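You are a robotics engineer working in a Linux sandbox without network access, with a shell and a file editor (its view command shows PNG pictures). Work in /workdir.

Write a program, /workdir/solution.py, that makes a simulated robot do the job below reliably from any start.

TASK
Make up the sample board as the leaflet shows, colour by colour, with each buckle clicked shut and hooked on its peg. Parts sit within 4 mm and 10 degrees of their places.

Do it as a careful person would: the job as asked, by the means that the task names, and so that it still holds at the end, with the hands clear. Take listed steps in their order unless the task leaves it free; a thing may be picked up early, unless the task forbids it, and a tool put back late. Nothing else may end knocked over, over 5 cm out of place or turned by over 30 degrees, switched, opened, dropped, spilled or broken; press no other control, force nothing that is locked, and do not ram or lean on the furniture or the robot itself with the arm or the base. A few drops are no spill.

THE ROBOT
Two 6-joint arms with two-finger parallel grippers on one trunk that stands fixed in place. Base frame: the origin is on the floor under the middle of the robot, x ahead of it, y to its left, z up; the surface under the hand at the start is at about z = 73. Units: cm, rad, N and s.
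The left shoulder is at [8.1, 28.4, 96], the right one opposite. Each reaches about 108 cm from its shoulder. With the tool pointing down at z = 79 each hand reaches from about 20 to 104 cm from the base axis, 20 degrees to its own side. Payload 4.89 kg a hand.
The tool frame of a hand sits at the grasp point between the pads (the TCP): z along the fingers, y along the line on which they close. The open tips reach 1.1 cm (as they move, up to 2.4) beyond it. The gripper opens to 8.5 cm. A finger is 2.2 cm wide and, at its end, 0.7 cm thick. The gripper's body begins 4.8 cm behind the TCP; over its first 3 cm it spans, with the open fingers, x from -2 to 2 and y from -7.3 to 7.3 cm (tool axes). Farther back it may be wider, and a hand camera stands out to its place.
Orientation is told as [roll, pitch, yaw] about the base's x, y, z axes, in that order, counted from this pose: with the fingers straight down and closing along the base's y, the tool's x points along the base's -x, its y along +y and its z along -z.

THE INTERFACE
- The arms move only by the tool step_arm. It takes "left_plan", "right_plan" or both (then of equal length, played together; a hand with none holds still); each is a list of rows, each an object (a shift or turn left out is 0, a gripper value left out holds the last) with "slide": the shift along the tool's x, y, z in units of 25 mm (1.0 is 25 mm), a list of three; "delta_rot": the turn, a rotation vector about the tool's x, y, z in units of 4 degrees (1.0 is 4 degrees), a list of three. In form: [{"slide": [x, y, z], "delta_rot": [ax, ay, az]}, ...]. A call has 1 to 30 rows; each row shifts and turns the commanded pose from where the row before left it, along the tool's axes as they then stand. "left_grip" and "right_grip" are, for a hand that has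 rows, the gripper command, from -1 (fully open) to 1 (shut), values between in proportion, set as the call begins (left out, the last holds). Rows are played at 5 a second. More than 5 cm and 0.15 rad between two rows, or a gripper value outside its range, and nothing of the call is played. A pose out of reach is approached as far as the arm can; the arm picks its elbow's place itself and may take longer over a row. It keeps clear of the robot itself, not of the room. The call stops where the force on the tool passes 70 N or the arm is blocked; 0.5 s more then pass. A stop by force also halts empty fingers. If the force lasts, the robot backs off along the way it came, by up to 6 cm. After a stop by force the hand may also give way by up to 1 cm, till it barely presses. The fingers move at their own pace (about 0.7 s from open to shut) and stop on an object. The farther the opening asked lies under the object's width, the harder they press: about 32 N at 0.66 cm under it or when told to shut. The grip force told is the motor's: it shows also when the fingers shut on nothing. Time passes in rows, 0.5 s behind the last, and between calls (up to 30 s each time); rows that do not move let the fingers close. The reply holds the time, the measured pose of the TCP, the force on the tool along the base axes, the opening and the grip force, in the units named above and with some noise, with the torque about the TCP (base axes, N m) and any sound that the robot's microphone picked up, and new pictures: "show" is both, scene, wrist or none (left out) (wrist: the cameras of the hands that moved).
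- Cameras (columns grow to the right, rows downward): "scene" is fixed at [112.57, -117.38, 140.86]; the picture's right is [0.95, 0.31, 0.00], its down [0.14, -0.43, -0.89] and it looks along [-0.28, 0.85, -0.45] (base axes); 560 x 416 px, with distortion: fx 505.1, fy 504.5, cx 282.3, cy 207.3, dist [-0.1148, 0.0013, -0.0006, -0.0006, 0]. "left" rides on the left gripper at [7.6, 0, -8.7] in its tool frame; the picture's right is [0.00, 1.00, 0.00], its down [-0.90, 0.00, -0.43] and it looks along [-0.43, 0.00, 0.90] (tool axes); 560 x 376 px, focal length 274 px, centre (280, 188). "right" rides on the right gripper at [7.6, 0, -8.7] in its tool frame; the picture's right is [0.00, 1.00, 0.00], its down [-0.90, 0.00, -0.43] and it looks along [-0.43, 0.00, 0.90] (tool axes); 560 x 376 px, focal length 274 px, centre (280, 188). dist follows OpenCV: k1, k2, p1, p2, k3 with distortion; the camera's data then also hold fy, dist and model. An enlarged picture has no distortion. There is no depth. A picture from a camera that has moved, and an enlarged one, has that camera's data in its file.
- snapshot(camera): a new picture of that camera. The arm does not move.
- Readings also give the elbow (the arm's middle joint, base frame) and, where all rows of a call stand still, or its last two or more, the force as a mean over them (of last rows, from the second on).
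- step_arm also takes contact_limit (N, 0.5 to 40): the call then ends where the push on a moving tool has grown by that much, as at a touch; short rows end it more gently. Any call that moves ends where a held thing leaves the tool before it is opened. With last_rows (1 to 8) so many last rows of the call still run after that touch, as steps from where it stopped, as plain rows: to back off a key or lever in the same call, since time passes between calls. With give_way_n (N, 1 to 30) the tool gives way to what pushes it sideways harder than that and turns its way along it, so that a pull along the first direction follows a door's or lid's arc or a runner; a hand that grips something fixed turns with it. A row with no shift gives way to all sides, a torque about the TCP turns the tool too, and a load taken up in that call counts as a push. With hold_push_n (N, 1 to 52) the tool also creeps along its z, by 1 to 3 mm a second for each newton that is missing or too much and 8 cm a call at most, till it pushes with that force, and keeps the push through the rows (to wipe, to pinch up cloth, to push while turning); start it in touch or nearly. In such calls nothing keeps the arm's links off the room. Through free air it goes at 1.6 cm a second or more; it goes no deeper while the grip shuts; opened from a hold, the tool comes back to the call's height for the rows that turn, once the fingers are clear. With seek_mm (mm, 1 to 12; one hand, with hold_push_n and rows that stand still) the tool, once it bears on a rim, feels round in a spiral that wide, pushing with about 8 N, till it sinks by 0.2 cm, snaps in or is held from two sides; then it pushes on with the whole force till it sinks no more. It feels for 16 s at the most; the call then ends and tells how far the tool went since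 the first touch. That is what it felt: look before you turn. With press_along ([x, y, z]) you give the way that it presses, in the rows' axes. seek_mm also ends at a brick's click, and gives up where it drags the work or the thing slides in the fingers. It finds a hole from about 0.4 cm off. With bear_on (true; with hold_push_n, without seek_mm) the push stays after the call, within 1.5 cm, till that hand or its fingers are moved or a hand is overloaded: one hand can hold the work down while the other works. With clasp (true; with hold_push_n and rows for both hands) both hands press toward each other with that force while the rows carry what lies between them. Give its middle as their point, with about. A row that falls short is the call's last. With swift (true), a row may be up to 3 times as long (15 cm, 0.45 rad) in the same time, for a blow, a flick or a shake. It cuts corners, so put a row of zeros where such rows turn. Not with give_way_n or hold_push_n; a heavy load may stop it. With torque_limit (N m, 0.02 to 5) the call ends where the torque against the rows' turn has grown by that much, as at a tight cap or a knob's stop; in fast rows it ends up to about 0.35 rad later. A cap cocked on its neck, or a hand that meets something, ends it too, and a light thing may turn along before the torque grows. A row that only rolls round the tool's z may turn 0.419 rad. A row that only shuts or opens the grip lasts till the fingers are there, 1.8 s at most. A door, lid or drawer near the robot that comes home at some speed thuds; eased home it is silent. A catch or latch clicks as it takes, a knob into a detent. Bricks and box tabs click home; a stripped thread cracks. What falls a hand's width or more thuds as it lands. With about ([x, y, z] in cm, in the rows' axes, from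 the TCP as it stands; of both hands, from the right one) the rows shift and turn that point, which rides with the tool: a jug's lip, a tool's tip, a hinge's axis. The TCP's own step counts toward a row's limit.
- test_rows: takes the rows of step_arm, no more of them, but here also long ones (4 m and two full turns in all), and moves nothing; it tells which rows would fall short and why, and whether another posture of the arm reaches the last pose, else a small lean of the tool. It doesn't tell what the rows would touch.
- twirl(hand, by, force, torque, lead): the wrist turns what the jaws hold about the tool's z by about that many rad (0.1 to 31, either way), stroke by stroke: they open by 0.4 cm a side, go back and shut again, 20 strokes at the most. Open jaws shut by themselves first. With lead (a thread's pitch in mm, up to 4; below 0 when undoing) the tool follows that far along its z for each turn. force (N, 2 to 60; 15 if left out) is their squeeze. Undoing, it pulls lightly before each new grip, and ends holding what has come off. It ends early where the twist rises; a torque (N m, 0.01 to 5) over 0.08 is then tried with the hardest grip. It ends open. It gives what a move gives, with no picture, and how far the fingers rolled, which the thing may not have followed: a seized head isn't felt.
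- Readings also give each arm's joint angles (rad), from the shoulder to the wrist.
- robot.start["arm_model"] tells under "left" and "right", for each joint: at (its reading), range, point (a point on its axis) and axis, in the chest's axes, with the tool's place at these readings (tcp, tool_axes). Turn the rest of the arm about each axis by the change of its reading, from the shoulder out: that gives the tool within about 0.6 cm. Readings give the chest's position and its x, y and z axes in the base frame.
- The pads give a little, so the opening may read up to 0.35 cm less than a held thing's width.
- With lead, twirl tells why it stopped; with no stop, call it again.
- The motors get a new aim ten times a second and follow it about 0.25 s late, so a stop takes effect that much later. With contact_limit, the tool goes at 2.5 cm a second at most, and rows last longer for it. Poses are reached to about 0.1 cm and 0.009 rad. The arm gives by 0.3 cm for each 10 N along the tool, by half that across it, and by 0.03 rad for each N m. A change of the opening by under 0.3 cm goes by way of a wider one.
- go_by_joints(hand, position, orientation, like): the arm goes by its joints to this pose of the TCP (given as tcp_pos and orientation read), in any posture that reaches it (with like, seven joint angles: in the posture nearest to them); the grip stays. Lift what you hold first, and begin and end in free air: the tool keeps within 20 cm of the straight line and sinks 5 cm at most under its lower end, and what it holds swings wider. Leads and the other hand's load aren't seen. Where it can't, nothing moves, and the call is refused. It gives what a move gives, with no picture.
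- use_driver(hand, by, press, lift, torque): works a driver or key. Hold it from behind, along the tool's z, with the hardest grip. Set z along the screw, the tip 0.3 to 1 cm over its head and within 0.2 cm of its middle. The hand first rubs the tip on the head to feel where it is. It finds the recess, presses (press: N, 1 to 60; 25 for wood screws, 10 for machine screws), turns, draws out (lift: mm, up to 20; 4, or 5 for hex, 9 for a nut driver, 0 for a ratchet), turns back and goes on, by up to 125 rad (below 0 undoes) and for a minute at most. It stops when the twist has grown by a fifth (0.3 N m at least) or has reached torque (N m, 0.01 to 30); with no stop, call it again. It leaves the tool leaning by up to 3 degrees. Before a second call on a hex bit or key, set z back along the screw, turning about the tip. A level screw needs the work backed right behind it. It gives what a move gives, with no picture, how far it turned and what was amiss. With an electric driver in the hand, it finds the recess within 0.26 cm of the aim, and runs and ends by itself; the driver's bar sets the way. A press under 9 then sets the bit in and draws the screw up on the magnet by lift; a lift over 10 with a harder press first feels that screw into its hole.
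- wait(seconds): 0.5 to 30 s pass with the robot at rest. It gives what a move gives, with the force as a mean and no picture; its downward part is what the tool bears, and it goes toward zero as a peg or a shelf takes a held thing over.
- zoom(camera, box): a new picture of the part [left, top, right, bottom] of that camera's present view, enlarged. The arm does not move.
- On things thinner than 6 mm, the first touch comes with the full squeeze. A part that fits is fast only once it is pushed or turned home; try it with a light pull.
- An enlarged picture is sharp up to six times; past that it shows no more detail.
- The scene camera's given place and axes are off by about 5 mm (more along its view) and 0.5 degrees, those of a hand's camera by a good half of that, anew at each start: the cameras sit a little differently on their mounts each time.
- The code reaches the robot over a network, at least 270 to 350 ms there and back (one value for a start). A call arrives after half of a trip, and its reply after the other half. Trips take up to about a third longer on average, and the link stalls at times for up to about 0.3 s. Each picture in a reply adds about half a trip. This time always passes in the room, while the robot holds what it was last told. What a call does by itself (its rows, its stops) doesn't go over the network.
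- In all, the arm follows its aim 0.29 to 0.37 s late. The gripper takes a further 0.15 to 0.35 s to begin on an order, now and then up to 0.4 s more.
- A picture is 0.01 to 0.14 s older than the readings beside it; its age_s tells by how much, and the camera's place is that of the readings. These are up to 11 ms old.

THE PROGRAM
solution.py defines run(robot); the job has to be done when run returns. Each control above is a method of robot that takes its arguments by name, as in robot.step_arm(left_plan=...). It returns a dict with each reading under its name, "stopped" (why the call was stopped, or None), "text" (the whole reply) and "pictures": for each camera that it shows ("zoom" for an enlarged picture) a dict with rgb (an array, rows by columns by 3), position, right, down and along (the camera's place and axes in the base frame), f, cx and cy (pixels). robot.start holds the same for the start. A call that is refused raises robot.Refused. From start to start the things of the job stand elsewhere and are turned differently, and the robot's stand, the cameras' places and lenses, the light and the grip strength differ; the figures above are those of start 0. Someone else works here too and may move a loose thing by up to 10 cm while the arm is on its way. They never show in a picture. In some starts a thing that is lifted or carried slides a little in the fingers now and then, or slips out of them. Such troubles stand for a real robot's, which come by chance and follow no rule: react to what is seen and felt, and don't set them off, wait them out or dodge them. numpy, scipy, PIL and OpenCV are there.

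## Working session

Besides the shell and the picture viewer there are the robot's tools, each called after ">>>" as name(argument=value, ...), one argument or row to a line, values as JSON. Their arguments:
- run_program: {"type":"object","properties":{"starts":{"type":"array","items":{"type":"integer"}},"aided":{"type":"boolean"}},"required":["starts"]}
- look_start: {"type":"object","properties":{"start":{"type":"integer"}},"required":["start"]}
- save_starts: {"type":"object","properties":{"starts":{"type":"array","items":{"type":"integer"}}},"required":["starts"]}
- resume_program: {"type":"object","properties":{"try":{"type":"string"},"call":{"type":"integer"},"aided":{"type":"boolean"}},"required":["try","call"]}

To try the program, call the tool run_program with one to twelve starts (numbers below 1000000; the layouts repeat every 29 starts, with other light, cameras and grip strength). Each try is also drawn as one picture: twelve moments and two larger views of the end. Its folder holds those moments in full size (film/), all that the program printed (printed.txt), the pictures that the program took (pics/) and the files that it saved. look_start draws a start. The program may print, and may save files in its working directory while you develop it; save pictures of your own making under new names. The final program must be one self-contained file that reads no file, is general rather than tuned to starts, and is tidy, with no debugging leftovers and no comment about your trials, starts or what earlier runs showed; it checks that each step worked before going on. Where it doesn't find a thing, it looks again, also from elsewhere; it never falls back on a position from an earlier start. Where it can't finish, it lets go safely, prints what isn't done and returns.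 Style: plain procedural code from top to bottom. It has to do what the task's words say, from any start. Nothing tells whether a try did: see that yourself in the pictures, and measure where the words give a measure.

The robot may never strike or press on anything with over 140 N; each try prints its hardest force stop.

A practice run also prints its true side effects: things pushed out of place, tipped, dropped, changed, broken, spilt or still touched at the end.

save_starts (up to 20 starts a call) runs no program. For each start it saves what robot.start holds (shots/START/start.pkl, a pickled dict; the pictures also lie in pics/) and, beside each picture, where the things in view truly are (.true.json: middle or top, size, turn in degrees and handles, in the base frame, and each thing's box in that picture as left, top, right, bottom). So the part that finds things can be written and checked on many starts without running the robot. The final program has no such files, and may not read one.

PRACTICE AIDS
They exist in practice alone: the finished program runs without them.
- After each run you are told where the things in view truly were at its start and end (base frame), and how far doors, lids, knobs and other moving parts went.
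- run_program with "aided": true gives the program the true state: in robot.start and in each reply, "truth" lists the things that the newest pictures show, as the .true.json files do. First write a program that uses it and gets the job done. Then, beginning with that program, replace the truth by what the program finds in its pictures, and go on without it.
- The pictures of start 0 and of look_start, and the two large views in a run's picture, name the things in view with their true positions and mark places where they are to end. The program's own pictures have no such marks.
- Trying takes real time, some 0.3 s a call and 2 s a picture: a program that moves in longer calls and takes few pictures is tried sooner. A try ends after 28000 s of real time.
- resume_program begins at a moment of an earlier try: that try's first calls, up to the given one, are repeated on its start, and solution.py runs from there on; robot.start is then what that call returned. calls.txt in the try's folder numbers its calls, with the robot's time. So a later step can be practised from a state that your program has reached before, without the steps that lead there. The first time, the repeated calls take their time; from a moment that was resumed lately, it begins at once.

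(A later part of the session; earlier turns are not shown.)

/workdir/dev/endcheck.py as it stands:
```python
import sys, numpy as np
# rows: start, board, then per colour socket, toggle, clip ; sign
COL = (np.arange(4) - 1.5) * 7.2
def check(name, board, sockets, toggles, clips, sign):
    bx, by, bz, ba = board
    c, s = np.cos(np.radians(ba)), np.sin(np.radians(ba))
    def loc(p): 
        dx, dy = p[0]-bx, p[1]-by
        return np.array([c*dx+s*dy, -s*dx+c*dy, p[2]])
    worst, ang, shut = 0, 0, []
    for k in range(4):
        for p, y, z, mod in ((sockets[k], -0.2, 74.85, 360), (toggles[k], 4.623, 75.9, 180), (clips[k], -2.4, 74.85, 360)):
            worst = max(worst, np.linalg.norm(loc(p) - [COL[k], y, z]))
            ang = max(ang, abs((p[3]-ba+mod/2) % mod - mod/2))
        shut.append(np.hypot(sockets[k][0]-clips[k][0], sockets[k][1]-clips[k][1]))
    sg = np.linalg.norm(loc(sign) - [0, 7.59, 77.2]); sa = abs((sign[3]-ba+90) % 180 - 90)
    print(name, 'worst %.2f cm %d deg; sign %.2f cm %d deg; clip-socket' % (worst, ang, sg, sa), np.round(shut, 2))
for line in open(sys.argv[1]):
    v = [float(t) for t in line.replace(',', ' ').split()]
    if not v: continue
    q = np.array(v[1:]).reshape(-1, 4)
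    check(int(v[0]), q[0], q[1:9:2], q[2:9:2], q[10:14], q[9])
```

View /workdir/runs/027_start325/film.png

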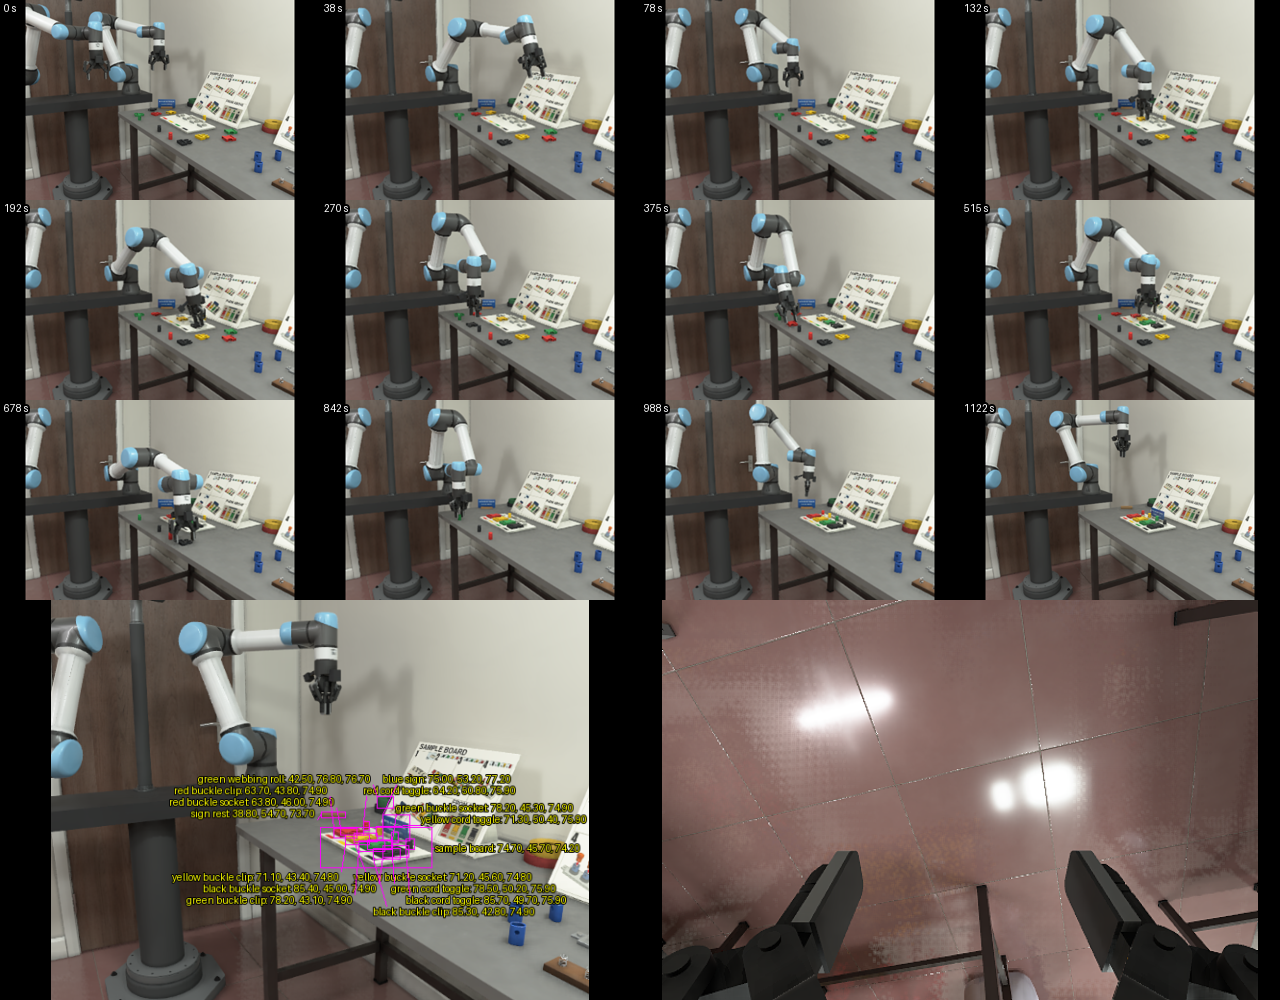

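>>> run_program(
  starts=[326,327,328,329,330,331,332,333,334,335,336,337],
)

```text
start 326: the program ran to its end; ended at 1027 s after 490 calls; force stops 0; side effects: none; picture: runs/028_start326/film.png
truly, at the start (base frame, cm): sample board middle [79.4, -15.5, 74.2], turned -46.0 degrees; red buckle socket middle [93.5, -41.4, 73.6], turned -65.0 degrees; red cord toggle middle [60.5, -17.9, 74.7], turned 48.0 degrees; yellow buckle socket middle [65.0, 7.4, 73.6], turned -67.0 degrees; yellow cord toggle middle [86.0, -39.8, 74.7], turned -42.0 degrees; green buckle socket middle [99.4, -29.3, 73.6], turned -44.0 degrees; green cord toggle middle [69.1, -23.9, 74.7], turned 110.0 degrees; black buckle socket middle [52.5, 10.3, 73.6], turned -32.0 degrees; black cord toggle middle [74.0, 4.9, 74.7], turned -134.0 degrees; blue sign middle [66.1, 20.4, 76.5], turned 9.0 degrees; red buckle clip middle [60.5, -1.3, 73.6], turned -18.0 degrees; yellow buckle clip middle [90.3, -32.3, 73.6], turned -32.0 degrees; green buckle clip middle [52.4, -9.7, 73.6], turned -12.0 degrees; black buckle clip middle [78.0, -36.4, 73.6], turned -29.0 degrees; sign rest middle [66.1, 20.4, 73.7], turned 9.0 degrees; green webbing roll middle [77.3, 31.3, 76.7], turned 45.0 degrees
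truly, at the end (base frame, cm): sample board middle [79.7, -15.3, 74.2], turned -46.0 degrees; red buckle socket middle [72.2, -7.7, 74.8], turned -45.0 degrees; red cord toggle middle [75.6, -4.2, 75.9], turned -46.0 degrees; yellow buckle socket middle [77.2, -12.8, 74.9], turned -46.0 degrees; yellow cord toggle middle [80.6, -9.5, 75.9], turned -47.0 degrees; green buckle socket middle [82.2, -18.0, 74.9], turned -46.0 degrees; green cord toggle middle [85.6, -14.6, 75.9], turned -48.0 degrees; black buckle socket middle [87.1, -23.2, 74.8], turned -46.0 degrees; black cord toggle middle [90.6, -19.9, 75.9], turned 134.0 degrees; blue sign middle [85.3, -10.1, 77.2], turned -46.0 degrees; red buckle clip middle [70.6, -9.2, 74.8], turned -45.0 degrees; yellow buckle clip middle [75.6, -14.3, 74.9], turned -46.0 degrees; green buckle clip middle [80.6, -19.6, 74.9], turned -46.0 degrees; black buckle clip middle [85.4, -24.8, 74.8], turned -46.0 degrees
the yellow toggle does not go into its place
The board is made up.

start 327: the program ran to its end; ended at 1120 s after 514 calls; force stops 0; side effects: none; picture: runs/028_start327/film.png
truly, at the start (base frame, cm): sample board middle [84.6, -9.9, 74.2], turned -50.0 degrees; red buckle socket middle [108.8, -33.2, 73.6], turned -49.0 degrees; red cord toggle middle [55.9, -4.8, 74.7], turned 107.0 degrees; yellow buckle socket middle [73.6, 11.0, 73.6], turned -50.0 degrees; yellow cord toggle middle [71.4, -18.3, 74.7], turned 64.0 degrees; green buckle socket middle [107.9, -20.4, 73.6], turned -24.0 degrees; green cord toggle middle [72.9, -24.4, 74.7], turned -149.0 degrees; black buckle socket middle [58.8, 11.9, 73.6], turned -8.0 degrees; black cord toggle middle [93.9, -0.4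, 74.7], turned -71.0 degrees; blue sign middle [69.7, 19.2, 76.5], turned 6.0 degrees; red buckle clip middle [66.8, 3.8, 73.6], turned -58.0 degrees; yellow buckle clip middle [99.7, -27.6, 73.6], turned -67.0 degrees; green buckle clip middle [62.5, -10.3, 73.6], turned -40.0 degrees; black buckle clip middle [95.0, -36.6, 73.6], turned -54.0 degrees; sign rest middle [69.7, 19.2, 73.7], turned 6.0 degrees; green webbing roll middle [87.9, 34.8, 76.7], turned 45.0 degrees
truly, at the end (base frame, cm): sample board middle [85.0, -9.7, 74.2], turned -50.0 degrees; red buckle socket middle [77.9, -1.5, 74.9], turned -50.0 degrees; red cord toggle middle [81.5, 1.5, 75.9], turned 130.0 degrees; yellow buckle socket middle [82.5, -7.0, 74.8], turned -50.0 degrees; yellow cord toggle middle [86.1, -4.0, 75.9], turned 131.0 degrees; green buckle socket middle [87.1, -12.6, 74.9], turned -50.0 degrees; green cord toggle middle [90.8, -9.4, 75.9], turned 126.0 degrees; black buckle socket middle [91.9, -18.1, 74.9], turned -50.0 degrees; black cord toggle middle [95.4, -15.0, 75.9], turned 129.0 degrees; blue sign middle [90.8, -4.9, 77.2], turned -50.0 degrees; red buckle clip middle [76.2, -2.9, 74.9], turned -50.0 degrees; yellow buckle clip middle [80.8, -8.4, 74.8], turned -50.0 degrees; green buckle clip middle [85.4, -14.0, 74.9], turned -50.0 degrees; black buckle clip middle [90.2, -19.5, 74.9], turned -50.0 degrees
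stopped in row 7 (right hand): the held thing left the tool; the commanded pose is now the measured one
the black toggle has slipped out of the fingers
The board is made up.

start 328: the program ran to its end; ended at 898 s after 418 calls; force stops 0; side effects: none; picture: runs/028_start328/film.png
truly, at the start (base frame, cm): sample board middle [87.3, -11.6, 74.2], turned -38.0 degrees; red buckle socket middle [109.6, -38.5, 73.6], turned -51.0 degrees; red cord toggle middle [89.3, -41.2, 74.7], turned -82.0 degrees; yellow buckle socket middle [72.3, 9.0, 73.6], turned -32.0 degrees; yellow cord toggle middle [107.8, -18.3, 74.7], turned -122.0 degrees; green buckle socket middle [107.7, -29.5, 73.6], turned -30.0 degrees; green cord toggle middle [73.8, -20.1, 74.7], turned 161.0 degrees; black buckle socket middle [64.6, 1.2, 73.6], turned -59.0 degrees; black cord toggle middle [55.9, -12.4, 74.7], turned 102.0 degrees; blue sign middle [75.6, 17.3, 76.5], turned -19.0 degrees; red buckle clip middle [65.1, -11.9, 73.6], turned -61.0 degrees; yellow buckle clip middle [97.1, -32.4, 73.6], turned -40.0 degrees; green buckle clip middle [55.1, -1.5, 73.6], turned -23.0 degrees; black buckle clip middle [82.6, -29.9, 73.6], turned -48.0 degrees; sign rest middle [75.6, 17.3, 73.7], turned -19.0 degrees; green webbing roll middle [84.4, 31.3, 76.7], turned 45.0 degrees
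truly, at the end (base frame, cm): sample board middle [87.4, -11.5, 74.2], turned -38.0 degrees; red buckle socket middle [78.8, -5.1, 74.9], turned -38.0 degrees; red cord toggle middle [81.7, -1.3, 75.9], turned -39.0 degrees; yellow buckle socket middle [84.5, -9.4, 74.9], turned -38.0 degrees; yellow cord toggle middle [87.4, -5.7, 75.9], turned -43.0 degrees; green buckle socket middle [90.2, -13.9, 74.8], turned -38.0 degrees; green cord toggle middle [93.0, -10.1, 75.9], turned 141.0 degrees; black buckle socket middle [95.9, -18.3, 74.9], turned -38.0 degrees; black cord toggle middle [98.7, -14.6, 75.9], turned 145.0 degrees; blue sign middle [92.1, -5.6, 77.2], turned -38.0 degrees; red buckle clip middle [77.4, -6.8, 74.9], turned -38.0 degrees; yellow buckle clip middle [83.1, -11.2, 74.9], turned -38.0 degrees; green buckle clip middle [88.8, -15.7, 74.8], turned -38.0 degrees; black buckle clip middle [94.5, -20.1, 74.9], turned -38.0 degrees
The board is made up.

start 329: the program ran to its end; ended at 1214 s after 537 calls; force stops 0; side effects: none; picture: runs/028_start329/film.png
truly, at the start (base frame, cm): sample board middle [87.9, -7.5, 74.2], turned 141.0 degrees; red buckle socket middle [110.6, -30.8, 73.6], turned -42.0 degrees; red cord toggle middle [87.7, -36.9, 74.7], turned -170.0 degrees; yellow buckle socket middle [73.1, 9.8, 73.6], turned -29.0 degrees; yellow cord toggle middle [102.6, -40.0, 74.7], turned 78.0 degrees; green buckle socket middle [108.4, -17.3, 73.6], turned -17.0 degrees; green cord toggle middle [75.6, -22.6, 74.7], turned 65.0 degrees; black buckle socket middle [65.9, 13.8, 73.6], turned -5.0 degrees; black cord toggle middle [90.5, -30.2, 74.7], turned 122.0 degrees; blue sign middle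 [77.3, 22.1, 76.5], turned -8.0 degrees; red buckle clip middle [69.9, -11.6, 73.6], turned -49.0 degrees; yellow buckle clip middle [103.4, -27.0, 73.6], turned -23.0 degrees; green buckle clip middle [61.7, -1.9, 73.6], turned -31.0 degrees; black buckle clip middle [96.1, -35.9, 73.6], turned -34.0 degrees; sign rest middle [77.3, 22.1, 73.7], turned -8.0 degrees
truly, at the end (base frame, cm): sample board middle [87.5, -7.9, 74.2], turned 141.0 degrees; red buckle socket middle [96.1, -14.6, 74.8], turned 141.0 degrees; red cord toggle middle [93.1, -18.2, 75.9], turned -39.0 degrees; yellow buckle socket middle [90.4, -10.1, 74.9], turned 141.0 degrees; yellow cord toggle middle [87.4, -13.8, 75.9], turned 141.0 degrees; green buckle socket middle [84.8, -5.5, 74.8], turned 141.0 degrees; green cord toggle middle [81.9, -9.3, 75.9], turned -38.0 degrees; black buckle socket middle [79.3, -1.1, 74.8], turned 141.0 degrees; black cord toggle middle [76.2, -4.7, 75.9], turned -41.0 degrees; blue sign middle [82.8, -13.9, 77.2], turned -38.0 degrees; red buckle clip middle [97.6, -12.8, 74.8], turned 141.0 degrees; yellow buckle clip middle [91.8, -8.3, 74.9], turned 141.0 degrees; green buckle clip middle [86.2, -3.8, 74.8], turned 141.0 degrees; black buckle clip middle [80.7, 0.6, 74.8], turned 141.0 degrees
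the black toggle is not where it should be
The board is made up.

start 330: the program ran to its end; ended at 979 s after 451 calls; force stops 0; side effects: none; picture: runs/028_start330/film.png
truly, at the start (base frame, cm): sample board middle [85.0, -5.0, 74.2], turned -46.0 degrees; red buckle socket middle [110.9, -26.7, 73.6], turned -16.0 degrees; red cord toggle middle [101.7, -15.8, 74.7], turned 136.0 degrees; yellow buckle socket middle [71.4, 18.3, 73.6], turned -29.0 degrees; yellow cord toggle middle [80.3, -24.4, 74.7], turned -56.0 degrees; green buckle socket middle [107.6, -19.2, 73.6], turned -50.0 degrees; green cord toggle middle [74.0, -16.7, 74.7], turned -35.0 degrees; black buckle socket middle [64.5, 22.1, 73.6], turned -23.0 degrees; black cord toggle middle [69.8, -13.7, 74.7], turned 131.0 degrees; blue sign middle [78.6, 25.4, 76.5], turned 0.0 degrees; red buckle clip middle [65.3, 7.0, 73.6], turned -48.0 degrees; yellow buckle clip middle [97.4, -24.1, 73.6], turned -38.0 degrees; green buckle clip middle [60.4, -7.8, 73.6], turned -46.0 degrees; black buckle clip middle [94.9, -34.1, 73.6], turned -73.0 degrees; sign rest middle [78.6, 25.4, 73.7], turned 0.0 degrees; green webbing roll middle [84.4, 38.4, 76.7], turned 45.0 degrees
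truly, at the end (base frame, cm): sample board middle [85.4, -4.6, 74.2], turned -45.0 degrees; red buckle socket middle [77.6, 2.9, 74.9], turned -45.0 degrees; red cord toggle middle [81.0, 6.2, 75.9], turned 135.0 degrees; yellow buckle socket middle [82.7, -2.2, 74.8], turned -45.0 degrees; yellow cord toggle middle [86.2, 1.1, 75.9], turned -46.0 degrees; green buckle socket middle [87.8, -7.4, 74.9], turned -45.0 degrees; green cord toggle middle [91.1, -3.9, 75.9], turned -45.0 degrees; black buckle socket middle [92.8, -12.5, 74.8], turned -46.0 degrees; black cord toggle middle [96.3, -9.1, 75.9], turned 135.0 degrees; blue sign middle [90.8, 0.6, 77.2], turned -45.0 degrees; red buckle clip middle [76.0, 1.3, 74.9], turned -45.0 degrees; yellow buckle clip middle [81.1, -3.7, 74.8], turned -45.0 degrees; green buckle clip middle [86.2, -9.0, 74.9], turned -45.0 degrees; black buckle clip middle [91.2, -14.0, 74.8], turned -46.0 degrees
The board is made up.

start 331: the program ran to its end; ended at 957 s after 430 calls; force stops 0; side effects: none; picture: runs/028_start331/film.png
truly, at the start (base frame, cm): sample board middle [83.8, -14.9, 74.2], turned -41.0 degrees; red buckle socket middle [111.3, -33.3, 73.6], turned -16.0 degrees; red cord toggle middle [62.2, -10.8, 74.7], turned -129.0 degrees; yellow buckle socket middle [68.0, 6.1, 73.6], turned -44.0 degrees; yellow cord toggle middle [92.8, -50.6, 74.7], turned 41.0 degrees; green buckle socket middle [108.0, -23.4, 73.6], turned -58.0 degrees; green cord toggle middle [69.8, -20.0, 74.7], turned 113.0 degrees; black buckle socket middle [56.4, 7.2, 73.6], turned -36.0 degrees; black cord toggle middle [77.3, -33.4, 74.7], turned -162.0 degrees; blue sign middle [68.0,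 19.6, 76.5], turned -1.0 degrees; red buckle clip middle [64.3, -1.3, 73.6], turned -41.0 degrees; yellow buckle clip middle [99.2, -30.4, 73.6], turned -42.0 degrees; green buckle clip middle [55.0, -5.8, 73.6], turned -39.0 degrees; black buckle clip middle [90.1, -40.6, 73.6], turned -44.0 degrees; sign rest middle [68.0, 19.6, 73.7], turned -1.0 degrees; green webbing roll middle [84.4, 31.3, 76.7], turned 45.0 degrees
truly, at the end (base frame, cm): sample board middle [84.0, -14.7, 74.2], turned -41.0 degrees; red buckle socket middle [75.8, -7.8, 74.9], turned -40.0 degrees; red cord toggle middle [78.8, -4.1, 75.9], turned -41.0 degrees; yellow buckle socket middle [81.2, -12.4, 74.9], turned -41.0 degrees; yellow cord toggle middle [84.3, -8.9, 75.9], turned 140.0 degrees; green buckle socket middle [86.6, -17.1, 74.8], turned -41.0 degrees; green cord toggle middle [89.8, -13.6, 75.9], turned 137.0 degrees; black buckle socket middle [92.1, -21.9, 74.9], turned -41.0 degrees; black cord toggle middle [95.2, -18.2, 75.9], turned -41.0 degrees; blue sign middle [89.1, -9.0, 77.2], turned -41.0 degrees; red buckle clip middle [74.3, -9.5, 74.9], turned -40.0 degrees; yellow buckle clip middle [79.8, -14.1, 74.9], turned -41.0 degrees; green buckle clip middle [85.2, -18.8, 74.8], turned -41.0 degrees; black buckle clip middle [90.6, -23.6, 74.9], turned -41.0 degrees
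the black clip is not where it should be
the black toggle is not where it should be
The board is made up.

start 332: the program ran to its end; ended at 944 s after 470 calls; force stops 0; side effects: none; picture: runs/028_start332/film.png
truly, at the start (base frame, cm): sample board middle [71.4, 52.4, 74.2], turned 1.0 degrees; red buckle socket middle [104.6, 63.6, 73.6], turned 23.0 degrees; red cord toggle middle [47.7, 36.7, 74.7], turned -28.0 degrees; yellow buckle socket middle [51.9, 62.7, 73.6], turned -13.0 degrees; yellow cord toggle middle [74.3, 67.8, 74.7], turned -10.0 degrees; green buckle socket middle [96.5, 66.1, 73.6], turned -32.0 degrees; green cord toggle middle [72.2, 31.5, 74.7], turned -111.0 degrees; black buckle socket middle [39.0, 45.2, 73.6], turned 15.0 degrees; black cord toggle middle [92.6, 46.2, 74.7], turned 119.0 degrees; blue sign middle [43.0, 64.5, 76.5], turned 46.0 degrees; red buckle clip middle [49.6, 51.1, 73.6], turned -11.0 degrees; yellow buckle clip middle [94.5, 53.1, 73.6], turned 39.0 degrees; green buckle clip middle [57.0, 37.4, 73.6], turned -5.0 degrees; black buckle clip middle [100.9, 42.2, 73.6], turned 12.0 degrees; sign rest middle [43.0, 64.5, 73.7], turned 46.0 degrees; green webbing roll middle [42.5, 86.8, 76.7], turned 90.0 degrees
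truly, at the end (base frame, cm): sample board middle [71.4, 52.5, 74.2], turned 1.0 degrees; red buckle socket middle [60.6, 52.2, 74.8], turned 1.0 degrees; red cord toggle middle [60.6, 56.9, 75.9], turned 1.0 degrees; yellow buckle socket middle [67.9, 52.3, 74.9], turned 1.0 degrees; yellow cord toggle middle [67.7, 57.0, 75.9], turned -179.0 degrees; green buckle socket middle [75.0, 52.4, 74.9], turned 1.0 degrees; green cord toggle middle [74.9, 57.2, 75.9], turned -179.0 degrees; black buckle socket middle [82.2, 52.6, 74.9], turned 1.0 degrees; black cord toggle middle [82.2, 57.3, 75.9], turned -180.0 degrees; blue sign middle [71.4, 60.1, 77.2], turned 1.0 degrees; red buckle clip middle [60.6, 49.9, 74.8], turned 1.0 degrees; yellow buckle clip middle [67.9, 50.1, 74.9], turned 1.0 degrees; green buckle clip middle [75.0, 50.2, 74.9], turned 1.0 degrees; black buckle clip middle [82.2, 50.3, 74.9], turned 1.0 degrees; sign rest middle [43.0, 64.5, 73.7], turned 46.0 degrees
The board is made up.

start 333: the program ran to its end; ended at 914 s after 423 calls; force stops 0; side effects: none; picture: runs/028_start333/film.png
truly, at the start (base frame, cm): sample board middle [88.9, -11.5, 74.2], turned -47.0 degrees; red buckle socket middle [105.7, -35.6, 73.6], turned -35.0 degrees; red cord toggle middle [72.2, -28.2, 74.7], turned -55.0 degrees; yellow buckle socket middle [67.2, 2.7, 73.6], turned -21.0 degrees; yellow cord toggle middle [95.2, -50.0, 74.7], turned 85.0 degrees; green buckle socket middle [106.7, -22.5, 73.6], turned -66.0 degrees; green cord toggle middle [72.3, -14.1, 74.7], turned 94.0 degrees; black buckle socket middle [58.8, 6.4, 73.6], turned -37.0 degrees; black cord toggle middle [65.0, -22.5, 74.7], turned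 -165.0 degrees; blue sign middle [73.9, 21.3, 76.5], turned 33.0 degrees; red buckle clip middle [66.2, -11.6, 73.6], turned -63.0 degrees; yellow buckle clip middle [99.4, -29.5, 73.6], turned -31.0 degrees; green buckle clip middle [60.4, -4.2, 73.6], turned -75.0 degrees; black buckle clip middle [90.3, -38.2, 73.6], turned -46.0 degrees; sign rest middle [73.9, 21.3, 73.7], turned 33.0 degrees; green webbing roll middle [84.4, 31.3, 76.7], turned 45.0 degrees
truly, at the end (base frame, cm): sample board middle [89.4, -11.2, 74.2], turned -47.0 degrees; red buckle socket middle [81.8, -3.4, 74.9], turned -47.0 degrees; red cord toggle middle [85.4, -0.2, 75.9], turned -49.0 degrees; yellow buckle socket middle [86.8, -8.8, 74.9], turned -47.0 degrees; yellow cord toggle middle [90.2, -5.5, 75.9], turned 131.0 degrees; green buckle socket middle [91.7, -14.1, 74.9], turned -48.0 degrees; green cord toggle middle [95.2, -10.8, 75.9], turned 132.0 degrees; black buckle socket middle [96.5, -19.4, 74.8], turned -47.0 degrees; black cord toggle middle [100.0, -16.1, 75.9], turned 133.0 degrees; blue sign middle [95.0, -6.1, 77.2], turned -47.0 degrees; red buckle clip middle [80.2, -4.9, 74.9], turned -47.0 degrees; yellow buckle clip middle [85.2, -10.3, 74.9], turned -47.0 degrees; green buckle clip middle [90.0, -15.6, 74.9], turned -48.0 degrees; black buckle clip middle [94.9, -20.9, 74.8], turned -47.0 degrees
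The board is made up.

start 334: the program ran to its end; ended at 911 s after 424 calls; force stops 0; side effects: none; picture: runs/028_start334/film.png
truly, at the start (base frame, cm): sample board middle [80.3, -10.6, 74.2], turned -60.0 degrees; red buckle socket middle [103.2, -36.9, 73.6], turned -38.0 degrees; red cord toggle middle [86.4, -40.4, 74.7], turned -123.0 degrees; yellow buckle socket middle [69.4, 15.7, 73.6], turned -56.0 degrees; yellow cord toggle middle [69.8, -23.7, 74.7], turned -156.0 degrees; green buckle socket middle [101.9, -21.1, 73.6], turned -33.0 degrees; green cord toggle middle [49.3, 8.5, 74.7], turned -122.0 degrees; black buckle socket middle [60.4, 13.5, 73.6], turned -27.0 degrees; black cord toggle middle [50.8, -7.5, 74.7], turned -52.0 degrees; blue sign middle [64.2, 23.6, 76.5], turned 3.0 degrees; red buckle clip middle [62.2, 4.3, 73.6], turned -60.0 degrees; yellow buckle clip middle [96.6, -27.9, 73.6], turned -36.0 degrees; green buckle clip middle [52.7, -0.5, 73.6], turned -64.0 degrees; black buckle clip middle [88.3, -33.3, 73.6], turned -68.0 degrees; sign rest middle [64.2, 23.6, 73.7], turned 3.0 degrees; green webbing roll middle [80.8, 34.8, 76.7], turned 45.0 degrees
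truly, at the end (base frame, cm): sample board middle [80.5, -10.5, 74.2], turned -60.0 degrees; red buckle socket middle [75.1, -1.3, 74.9], turned -60.0 degrees; red cord toggle middle [79.1, 1.2, 75.9], turned -60.0 degrees; yellow buckle socket middle [78.6, -7.5, 74.9], turned -60.0 degrees; yellow cord toggle middle [82.7, -5.0, 75.9], turned 120.0 degrees; green buckle socket middle [82.2, -13.6, 74.9], turned -60.0 degrees; green cord toggle middle [86.3, -11.3, 75.9], turned 119.0 degrees; black buckle socket middle [85.7, -19.9, 74.8], turned -61.0 degrees; black cord toggle middle [89.8, -17.5, 75.9], turned -61.0 degrees; blue sign middle [87.1, -6.8, 77.2], turned -61.0 degrees; red buckle clip middle [73.1, -2.4, 74.9], turned -60.0 degrees; yellow buckle clip middle [76.7, -8.6, 74.9], turned -60.0 degrees; green buckle clip middle [80.2, -14.7, 74.9], turned -60.0 degrees; black buckle clip middle [83.8, -21.0, 74.8], turned -61.0 degrees
The board is made up.

start 335: the program ran to its end; ended at 1231 s after 543 calls; force stops 0; side effects: none; picture: runs/028_start335/film.png
truly, at the start (base frame, cm): sample board middle [80.0, -9.9, 74.2], turned 140.0 degrees; red buckle socket middle [98.2, -38.7, 73.6], turned -19.0 degrees; red cord toggle middle [64.3, 2.7, 74.7], turned -29.0 degrees; yellow buckle socket middle [70.0, 10.3, 73.6], turned -68.0 degrees; yellow cord toggle middle [95.6, -20.8, 74.7], turned 71.0 degrees; green buckle socket middle [100.3, -25.1, 73.6], turned -39.0 degrees; green cord toggle middle [78.7, -27.1, 74.7], turned -50.0 degrees; black buckle socket middle [51.1, 8.6, 73.6], turned -33.0 degrees; black cord toggle middle [49.8, -7.9, 74.7], turned 131.0 degrees; blue sign middle [59.0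, 18.6, 76.5], turned 22.0 degrees; red buckle clip middle [58.0, -11.4, 73.6], turned -70.0 degrees; yellow buckle clip middle [92.5, -32.1, 73.6], turned -33.0 degrees; green buckle clip middle [56.4, -0.5, 73.6], turned -50.0 degrees; black buckle clip middle [73.5, -34.8, 73.6], turned -69.0 degrees; green webbing roll middle [77.3, 31.3, 76.7], turned 45.0 degrees; black webbing roll middle [76.9, 31.7, 74.2], turned 45.0 degrees
truly, at the end (base frame, cm): sample board middle [79.9, -10.1, 74.2], turned 140.0 degrees; red buckle socket middle [88.2, -16.8, 74.9], turned 141.0 degrees; red cord toggle middle [85.2, -20.5, 75.9], turned 140.0 degrees; yellow buckle socket middle [82.8, -12.3, 74.8], turned 140.0 degrees; yellow cord toggle middle [79.7, -15.9, 75.9], turned 141.0 degrees; green buckle socket middle [77.3, -7.7, 74.9], turned 140.0 degrees; green cord toggle middle [74.1, -11.3, 75.9], turned -41.0 degrees; black buckle socket middle [71.7, -3.1, 74.8], turned 140.0 degrees; black cord toggle middle [68.5, -6.8, 75.9], turned -41.0 degrees; blue sign middle [75.0, -15.9, 77.2], turned 140.0 degrees; red buckle clip middle [89.6, -15.1, 74.9], turned 141.0 degrees; yellow buckle clip middle [84.3, -10.6, 74.8], turned 140.0 degrees; green buckle clip middle [78.7, -6.0, 74.9], turned 140.0 degrees; black buckle clip middle [73.1, -1.4, 74.8], turned 140.0 degrees
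the yellow clip does not go into its place
the blue sign does not go into its place
The board is made up.

start 336: the program ran to its end; ended at 1151 s after 526 calls; force stops 0; side effects: none; picture: runs/028_start336/film.png
truly, at the start (base frame, cm): sample board middle [87.1, -13.2, 74.2], turned -129.0 degrees; red buckle socket middle [108.6, -27.0, 73.6], turned -62.0 degrees; red cord toggle middle [66.0, -12.4, 74.7], turned 53.0 degrees; yellow buckle socket middle [71.9, 15.0, 73.6], turned -52.0 degrees; yellow cord toggle middle [99.8, -34.2, 74.7], turned -135.0 degrees; green buckle socket middle [104.3, -21.1, 73.6], turned -39.0 degrees; green cord toggle middle [85.0, 7.3, 74.7], turned -77.0 degrees; black buckle socket middle [62.8, 20.3, 73.6], turned -48.0 degrees; black cord toggle middle [56.5, -0.4, 74.7], turned 86.0 degrees; blue sign middle [71.8, 29.1, 76.5], turned 53.0 degrees; red buckle clip middle [65.9, -4.8, 73.6], turned -47.0 degrees; yellow buckle clip middle [97.7, -25.0, 73.6], turned -50.0 degrees; green buckle clip middle [62.4, 4.0, 73.6], turned -38.0 degrees; black buckle clip middle [90.2, -34.4, 73.6], turned -76.0 degrees; sign rest middle [71.8, 29.1, 73.7], turned 53.0 degrees
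truly, at the end (base frame, cm): sample board middle [87.4, -13.4, 74.2], turned -130.0 degrees; red buckle socket middle [94.2, -5.0, 74.9], turned -130.0 degrees; red cord toggle middle [97.8, -8.1, 75.9], turned 48.0 degrees; yellow buckle socket middle [89.6, -10.5, 74.9], turned -130.0 degrees; yellow cord toggle middle [93.3, -13.7, 75.9], turned -129.0 degrees; green buckle socket middle [85.0, -16.0, 74.9], turned -130.0 degrees; green cord toggle middle [88.6, -19.1, 75.9], turned -130.0 degrees; black buckle socket middle [80.3, -21.5, 74.8], turned -131.0 degrees; black cord toggle middle [83.9, -24.6, 75.9], turned 49.0 degrees; blue sign middle [93.2, -18.3, 77.2], turned 50.0 degrees; red buckle clip middle [92.5, -3.6, 74.9], turned -130.0 degrees; yellow buckle clip middle [87.9, -9.1, 74.9], turned -130.0 degrees; green buckle clip middle [83.3, -14.6, 74.9], turned -130.0 degrees; black buckle clip middle [78.7, -20.0, 74.8], turned -131.0 degrees
the black toggle is not where it should be
the red toggle does not go into its place
The board is made up.

start 337: the program ran to its end; ended at 971 s after 436 calls; force stops 0; side effects: none; picture: runs/028_start337/film.png
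truly, at the start (base frame, cm): sample board middle [84.5, -4.4, 74.2], turned -43.0 degrees; red buckle socket middle [105.1, -35.5, 73.6], turned -21.0 degrees; red cord toggle middle [67.3, -13.5, 74.7], turned -130.0 degrees; yellow buckle socket middle [69.0, 12.8, 73.6], turned -38.0 degrees; yellow cord toggle middle [63.1, -6.2, 74.7], turned 109.0 degrees; green buckle socket middle [106.1, -16.7, 73.6], turned -25.0 degrees; green cord toggle middle [85.2, -24.3, 74.7], turned -152.0 degrees; black buckle socket middle [53.8, 9.6, 73.6], turned -43.0 degrees; black cord toggle middle [50.4, 2.1, 74.7], turned -180.0 degrees; blue sign middle [70.4, 29.4, 76.5], turned 0.0 degrees; red buckle clip middle [62.4, 6.4, 73.6], turned -45.0 degrees; yellow buckle clip middle [100.2, -23.3, 73.6], turned -47.0 degrees; green buckle clip middle [57.7, -0.3, 73.6], turned -38.0 degrees; black buckle clip middle [93.7, -35.8, 73.6], turned -53.0 degrees; sign rest middle [70.4, 29.4, 73.7], turned 0.0 degrees; green webbing roll middle [84.4, 38.4, 76.7], turned 45.0 degrees
truly, at the end (base frame, cm): sample board middle [84.7, -4.2, 74.2], turned -44.0 degrees; red buckle socket middle [76.7, 3.1, 74.9], turned -43.0 degrees; red cord toggle middle [80.0, 6.6, 75.9], turned 136.0 degrees; yellow buckle socket middle [82.0, -1.9, 74.9], turned -44.0 degrees; yellow cord toggle middle [85.3, 1.7, 75.9], turned -45.0 degrees; green buckle socket middle [87.3, -6.9, 74.9], turned -43.0 degrees; green cord toggle middle [90.5, -3.4, 75.9], turned -44.0 degrees; black buckle socket middle [92.5, -11.8, 74.8], turned -44.0 degrees; black cord toggle middle [95.7, -8.4, 75.9], turned 134.0 degrees; blue sign middle [90.0, 1.2, 77.2], turned -44.0 degrees; red buckle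 clip middle [75.2, 1.5, 74.9], turned -43.0 degrees; yellow buckle clip middle [80.5, -3.5, 74.9], turned -44.0 degrees; green buckle clip middle [85.7, -8.5, 74.9], turned -43.0 degrees; black buckle clip middle [90.9, -13.4, 74.8], turned -44.0 degrees
The board is made up.
```

```bash
cd /workdir; cat > /tmp/e28.txt <<'E'
326 79.7,-15.3,74.2,-46 72.2,-7.7,74.8,-45 75.6,-4.2,75.9,-46 77.2,-12.8,74.9,-46 80.6,-9.5,75.9,-47 82.2,-18.0,74.9,-46 85.6,-14.6,75.9,-48 87.1,-23.2,74.8,-46 90.6,-19.9,75.9,134 85.3,-10.1,77.2,-46 70.6,-9.2,74.8,-45 75.6,-14.3,74.9,-46 80.6,-19.6,74.9,-46 85.4,-24.8,74.8,-46
327 85.0,-9.7,74.2,-50 77.9,-1.5,74.9,-50 81.5,1.5,75.9,130 82.5,-7.0,74.8,-50 86.1,-4.0,75.9,131 87.1,-12.6,74.9,-50 90.8,-9.4,75.9,126 91.9,-18.1,74.9,-50 95.4,-15.0,75.9,129 90.8,-4.9,77.2,-50 76.2,-2.9,74.9,-50 80.8,-8.4,74.8,-50 85.4,-14.0,74.9,-50 90.2,-19.5,74.9,-50
328 87.4,-11.5,74.2,-38 78.8,-5.1,74.9,-38 81.7,-1.3,75.9,-39 84.5,-9.4,74.9,-38 87.4,-5.7,75.9,-43 90.2,-13.9,74.8,-38 93.0,-10.1,75.9,141 95.9,-18.3,74.9,-38 98.7,-14.6,75.9,145 92.1,-5.6,77.2,-38 77.4,-6.8,74.9,-38 83.1,-11.2,74.9,-38 88.8,-15.7,74.8,-38 94.5,-20.1,74.9,-38
329 87.5,-7.9,74.2,141 96.1,-14.6,74.8,141 93.1,-18.2,75.9,-39 90.4,-10.1,74.9,141 87.4,-13.8,75.9,141 84.8,-5.5,74.8,141 81.9,-9.3,75.9,-38 79.3,-1.1,74.8,141 76.2,-4.7,75.9,-41 82.8,-13.9,77.2,-38 97.6,-12.8,74.8,141 91.8,-8.3,74.9,141 86.2,-3.8,74.8,141 80.7,0.6,74.8,141
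330 85.4,-4.6,74.2,-45 77.6,2.9,74.9,-45 81.0,6.2,75.9,135 82.7,-2.2,74.8,-45 86.2,1.1,75.9,-46 87.8,-7.4,74.9,-45 91.1,-3.9,75.9,-45 92.8,-12.5,74.8,-46 96.3,-9.1,75.9,135 90.8,0.6,77.2,-45 76.0,1.3,74.9,-45 81.1,-3.7,74.8,-45 86.2,-9.0,74.9,-45 91.2,-14.0,74.8,-46
331 84.0,-14.7,74.2,-41 75.8,-7.8,74.9,-40 78.8,-4.1,75.9,-41 81.2,-12.4,74.9,-41 84.3,-8.9,75.9,140 86.6,-17.1,74.8,-41 89.8,-13.6,75.9,137 92.1,-21.9,74.9,-41 95.2,-18.2,75.9,-41 89.1,-9.0,77.2,-41 74.3,-9.5,74.9,-40 79.8,-14.1,74.9,-41 85.2,-18.8,74.8,-41 90.6,-23.6,74.9,-41
332 71.4,52.5,74.2,1 60.6,52.2,74.8,1 60.6,56.9,75.9,1 67.9,52.3,74.9,1 67.7,57.0,75.9,-179 75.0,52.4,74.9,1 74.9,57.2,75.9,-179 82.2,52.6,74.9,1 82.2,57.3,75.9,-180 71.4,60.1,77.2,1 60.6,49.9,74.8,1 67.9,50.1,74.9,1 75.0,50.2,74.9,1 82.2,50.3,74.9,1
333 89.4,-11.2,74.2,-47 81.8,-3.4,74.9,-47 85.4,-0.2,75.9,-49 86.8,-8.8,74.9,-47 90.2,-5.5,75.9,131 91.7,-14.1,74.9,-48 95.2,-10.8,75.9,132 96.5,-19.4,74.8,-47 100.0,-16.1,75.9,133 95.0,-6.1,77.2,-47 80.2,-4.9,74.9,-47 85.2,-10.3,74.9,-47 90.0,-15.6,74.9,-48 94.9,-20.9,74.8,-47
334 80.5,-10.5,74.2,-60 75.1,-1.3,74.9,-60 79.1,1.2,75.9,-60 78.6,-7.5,74.9,-60 82.7,-5.0,75.9,120 82.2,-13.6,74.9,-60 86.3,-11.3,75.9,119 85.7,-19.9,74.8,-61 89.8,-17.5,75.9,-61 87.1,-6.8,77.2,-61 73.1,-2.4,74.9,-60 76.7,-8.6,74.9,-60 80.2,-14.7,74.9,-60 83.8,-21.0,74.8,-61
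335 79.9,-10.1,74.2,140 88.2,-16.8,74.9,141 85.2,-20.5,75.9,140 82.8,-12.3,74.8,140 79.7,-15.9,75.9,141 77.3,-7.7,74.9,140 74.1,-11.3,75.9,-41 71.7,-3.1,74.8,140 68.5,-6.8,75.9,-41 75.0,-15.9,77.2,140 89.6,-15.1,74.9,141 84.3,-10.6,74.8,140 78.7,-6.0,74.9,140 73.1,-1.4,74.8,140
336 87.4,-13.4,74.2,-130 94.2,-5.0,74.9,-130 97.8,-8.1,75.9,48 89.6,-10.5,74.9,-130 93.3,-13.7,75.9,-129 85.0,-16.0,74.9,-130 88.6,-19.1,75.9,-130 80.3,-21.5,74.8,-131 83.9,-24.6,75.9,49 93.2,-18.3,77.2,50 92.5,-3.6,74.9,-130 87.9,-9.1,74.9,-130 83.3,-14.6,74.9,-130 78.7,-20.0,74.8,-131
337 84.7,-4.2,74.2,-44 76.7,3.1,74.9,-43 80.0,6.6,75.9,136 82.0,-1.9,74.9,-44 85.3,1.7,75.9,-45 87.3,-6.9,74.9,-43 90.5,-3.4,75.9,-44 92.5,-11.8,74.8,-44 95.7,-8.4,75.9,134 90.0,1.2,77.2,-44 75.2,1.5,74.9,-43 80.5,-3.5,74.9,-44 85.7,-8.5,74.9,-43 90.9,-13.4,74.8,-44
E
python3 dev/endcheck.py /tmp/e28.txt; cmp solution.py dev/solution_027.py && echo same
```

```text
326 worst 0.16 cm 2 deg; sign 0.16 cm 0 deg; clip-socket [2.19 2.19 2.26 2.33]
327 worst 0.13 cm 4 deg; sign 0.08 cm 0 deg; clip-socket [2.2 2.2 2.2 2.2]
328 worst 0.12 cm 5 deg; sign 0.09 cm 0 deg; clip-socket [2.2  2.28 2.28 2.28]
329 worst 0.21 cm 2 deg; sign 0.13 cm 1 deg; clip-socket [2.34 2.28 2.2  2.2 ]
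330 worst 0.17 cm 1 deg; sign 0.17 cm 0 deg; clip-socket [2.26 2.19 2.26 2.19]
331 worst 0.12 cm 2 deg; sign 0.12 cm 0 deg; clip-socket [2.27 2.2  2.2  2.27]
332 worst 0.13 cm 1 deg; sign 0.13 cm 0 deg; clip-socket [2.3 2.2 2.2 2.3]
333 worst 0.21 cm 2 deg; sign 0.09 cm 0 deg; clip-socket [2.19 2.19 2.27 2.19]
334 worst 0.19 cm 1 deg; sign 0.10 cm 1 deg; clip-socket [2.28 2.2  2.28 2.2 ]
335 worst 0.18 cm 1 deg; sign 0.03 cm 0 deg; clip-socket [2.2  2.27 2.2  2.2 ]
336 worst 0.16 cm 2 deg; sign 0.03 cm 0 deg; clip-socket [2.2  2.2  2.2  2.19]
337 worst 0.18 cm 2 deg; sign 0.07 cm 0 deg; clip-socket [2.19 2.19 2.26 2.26]
same
```

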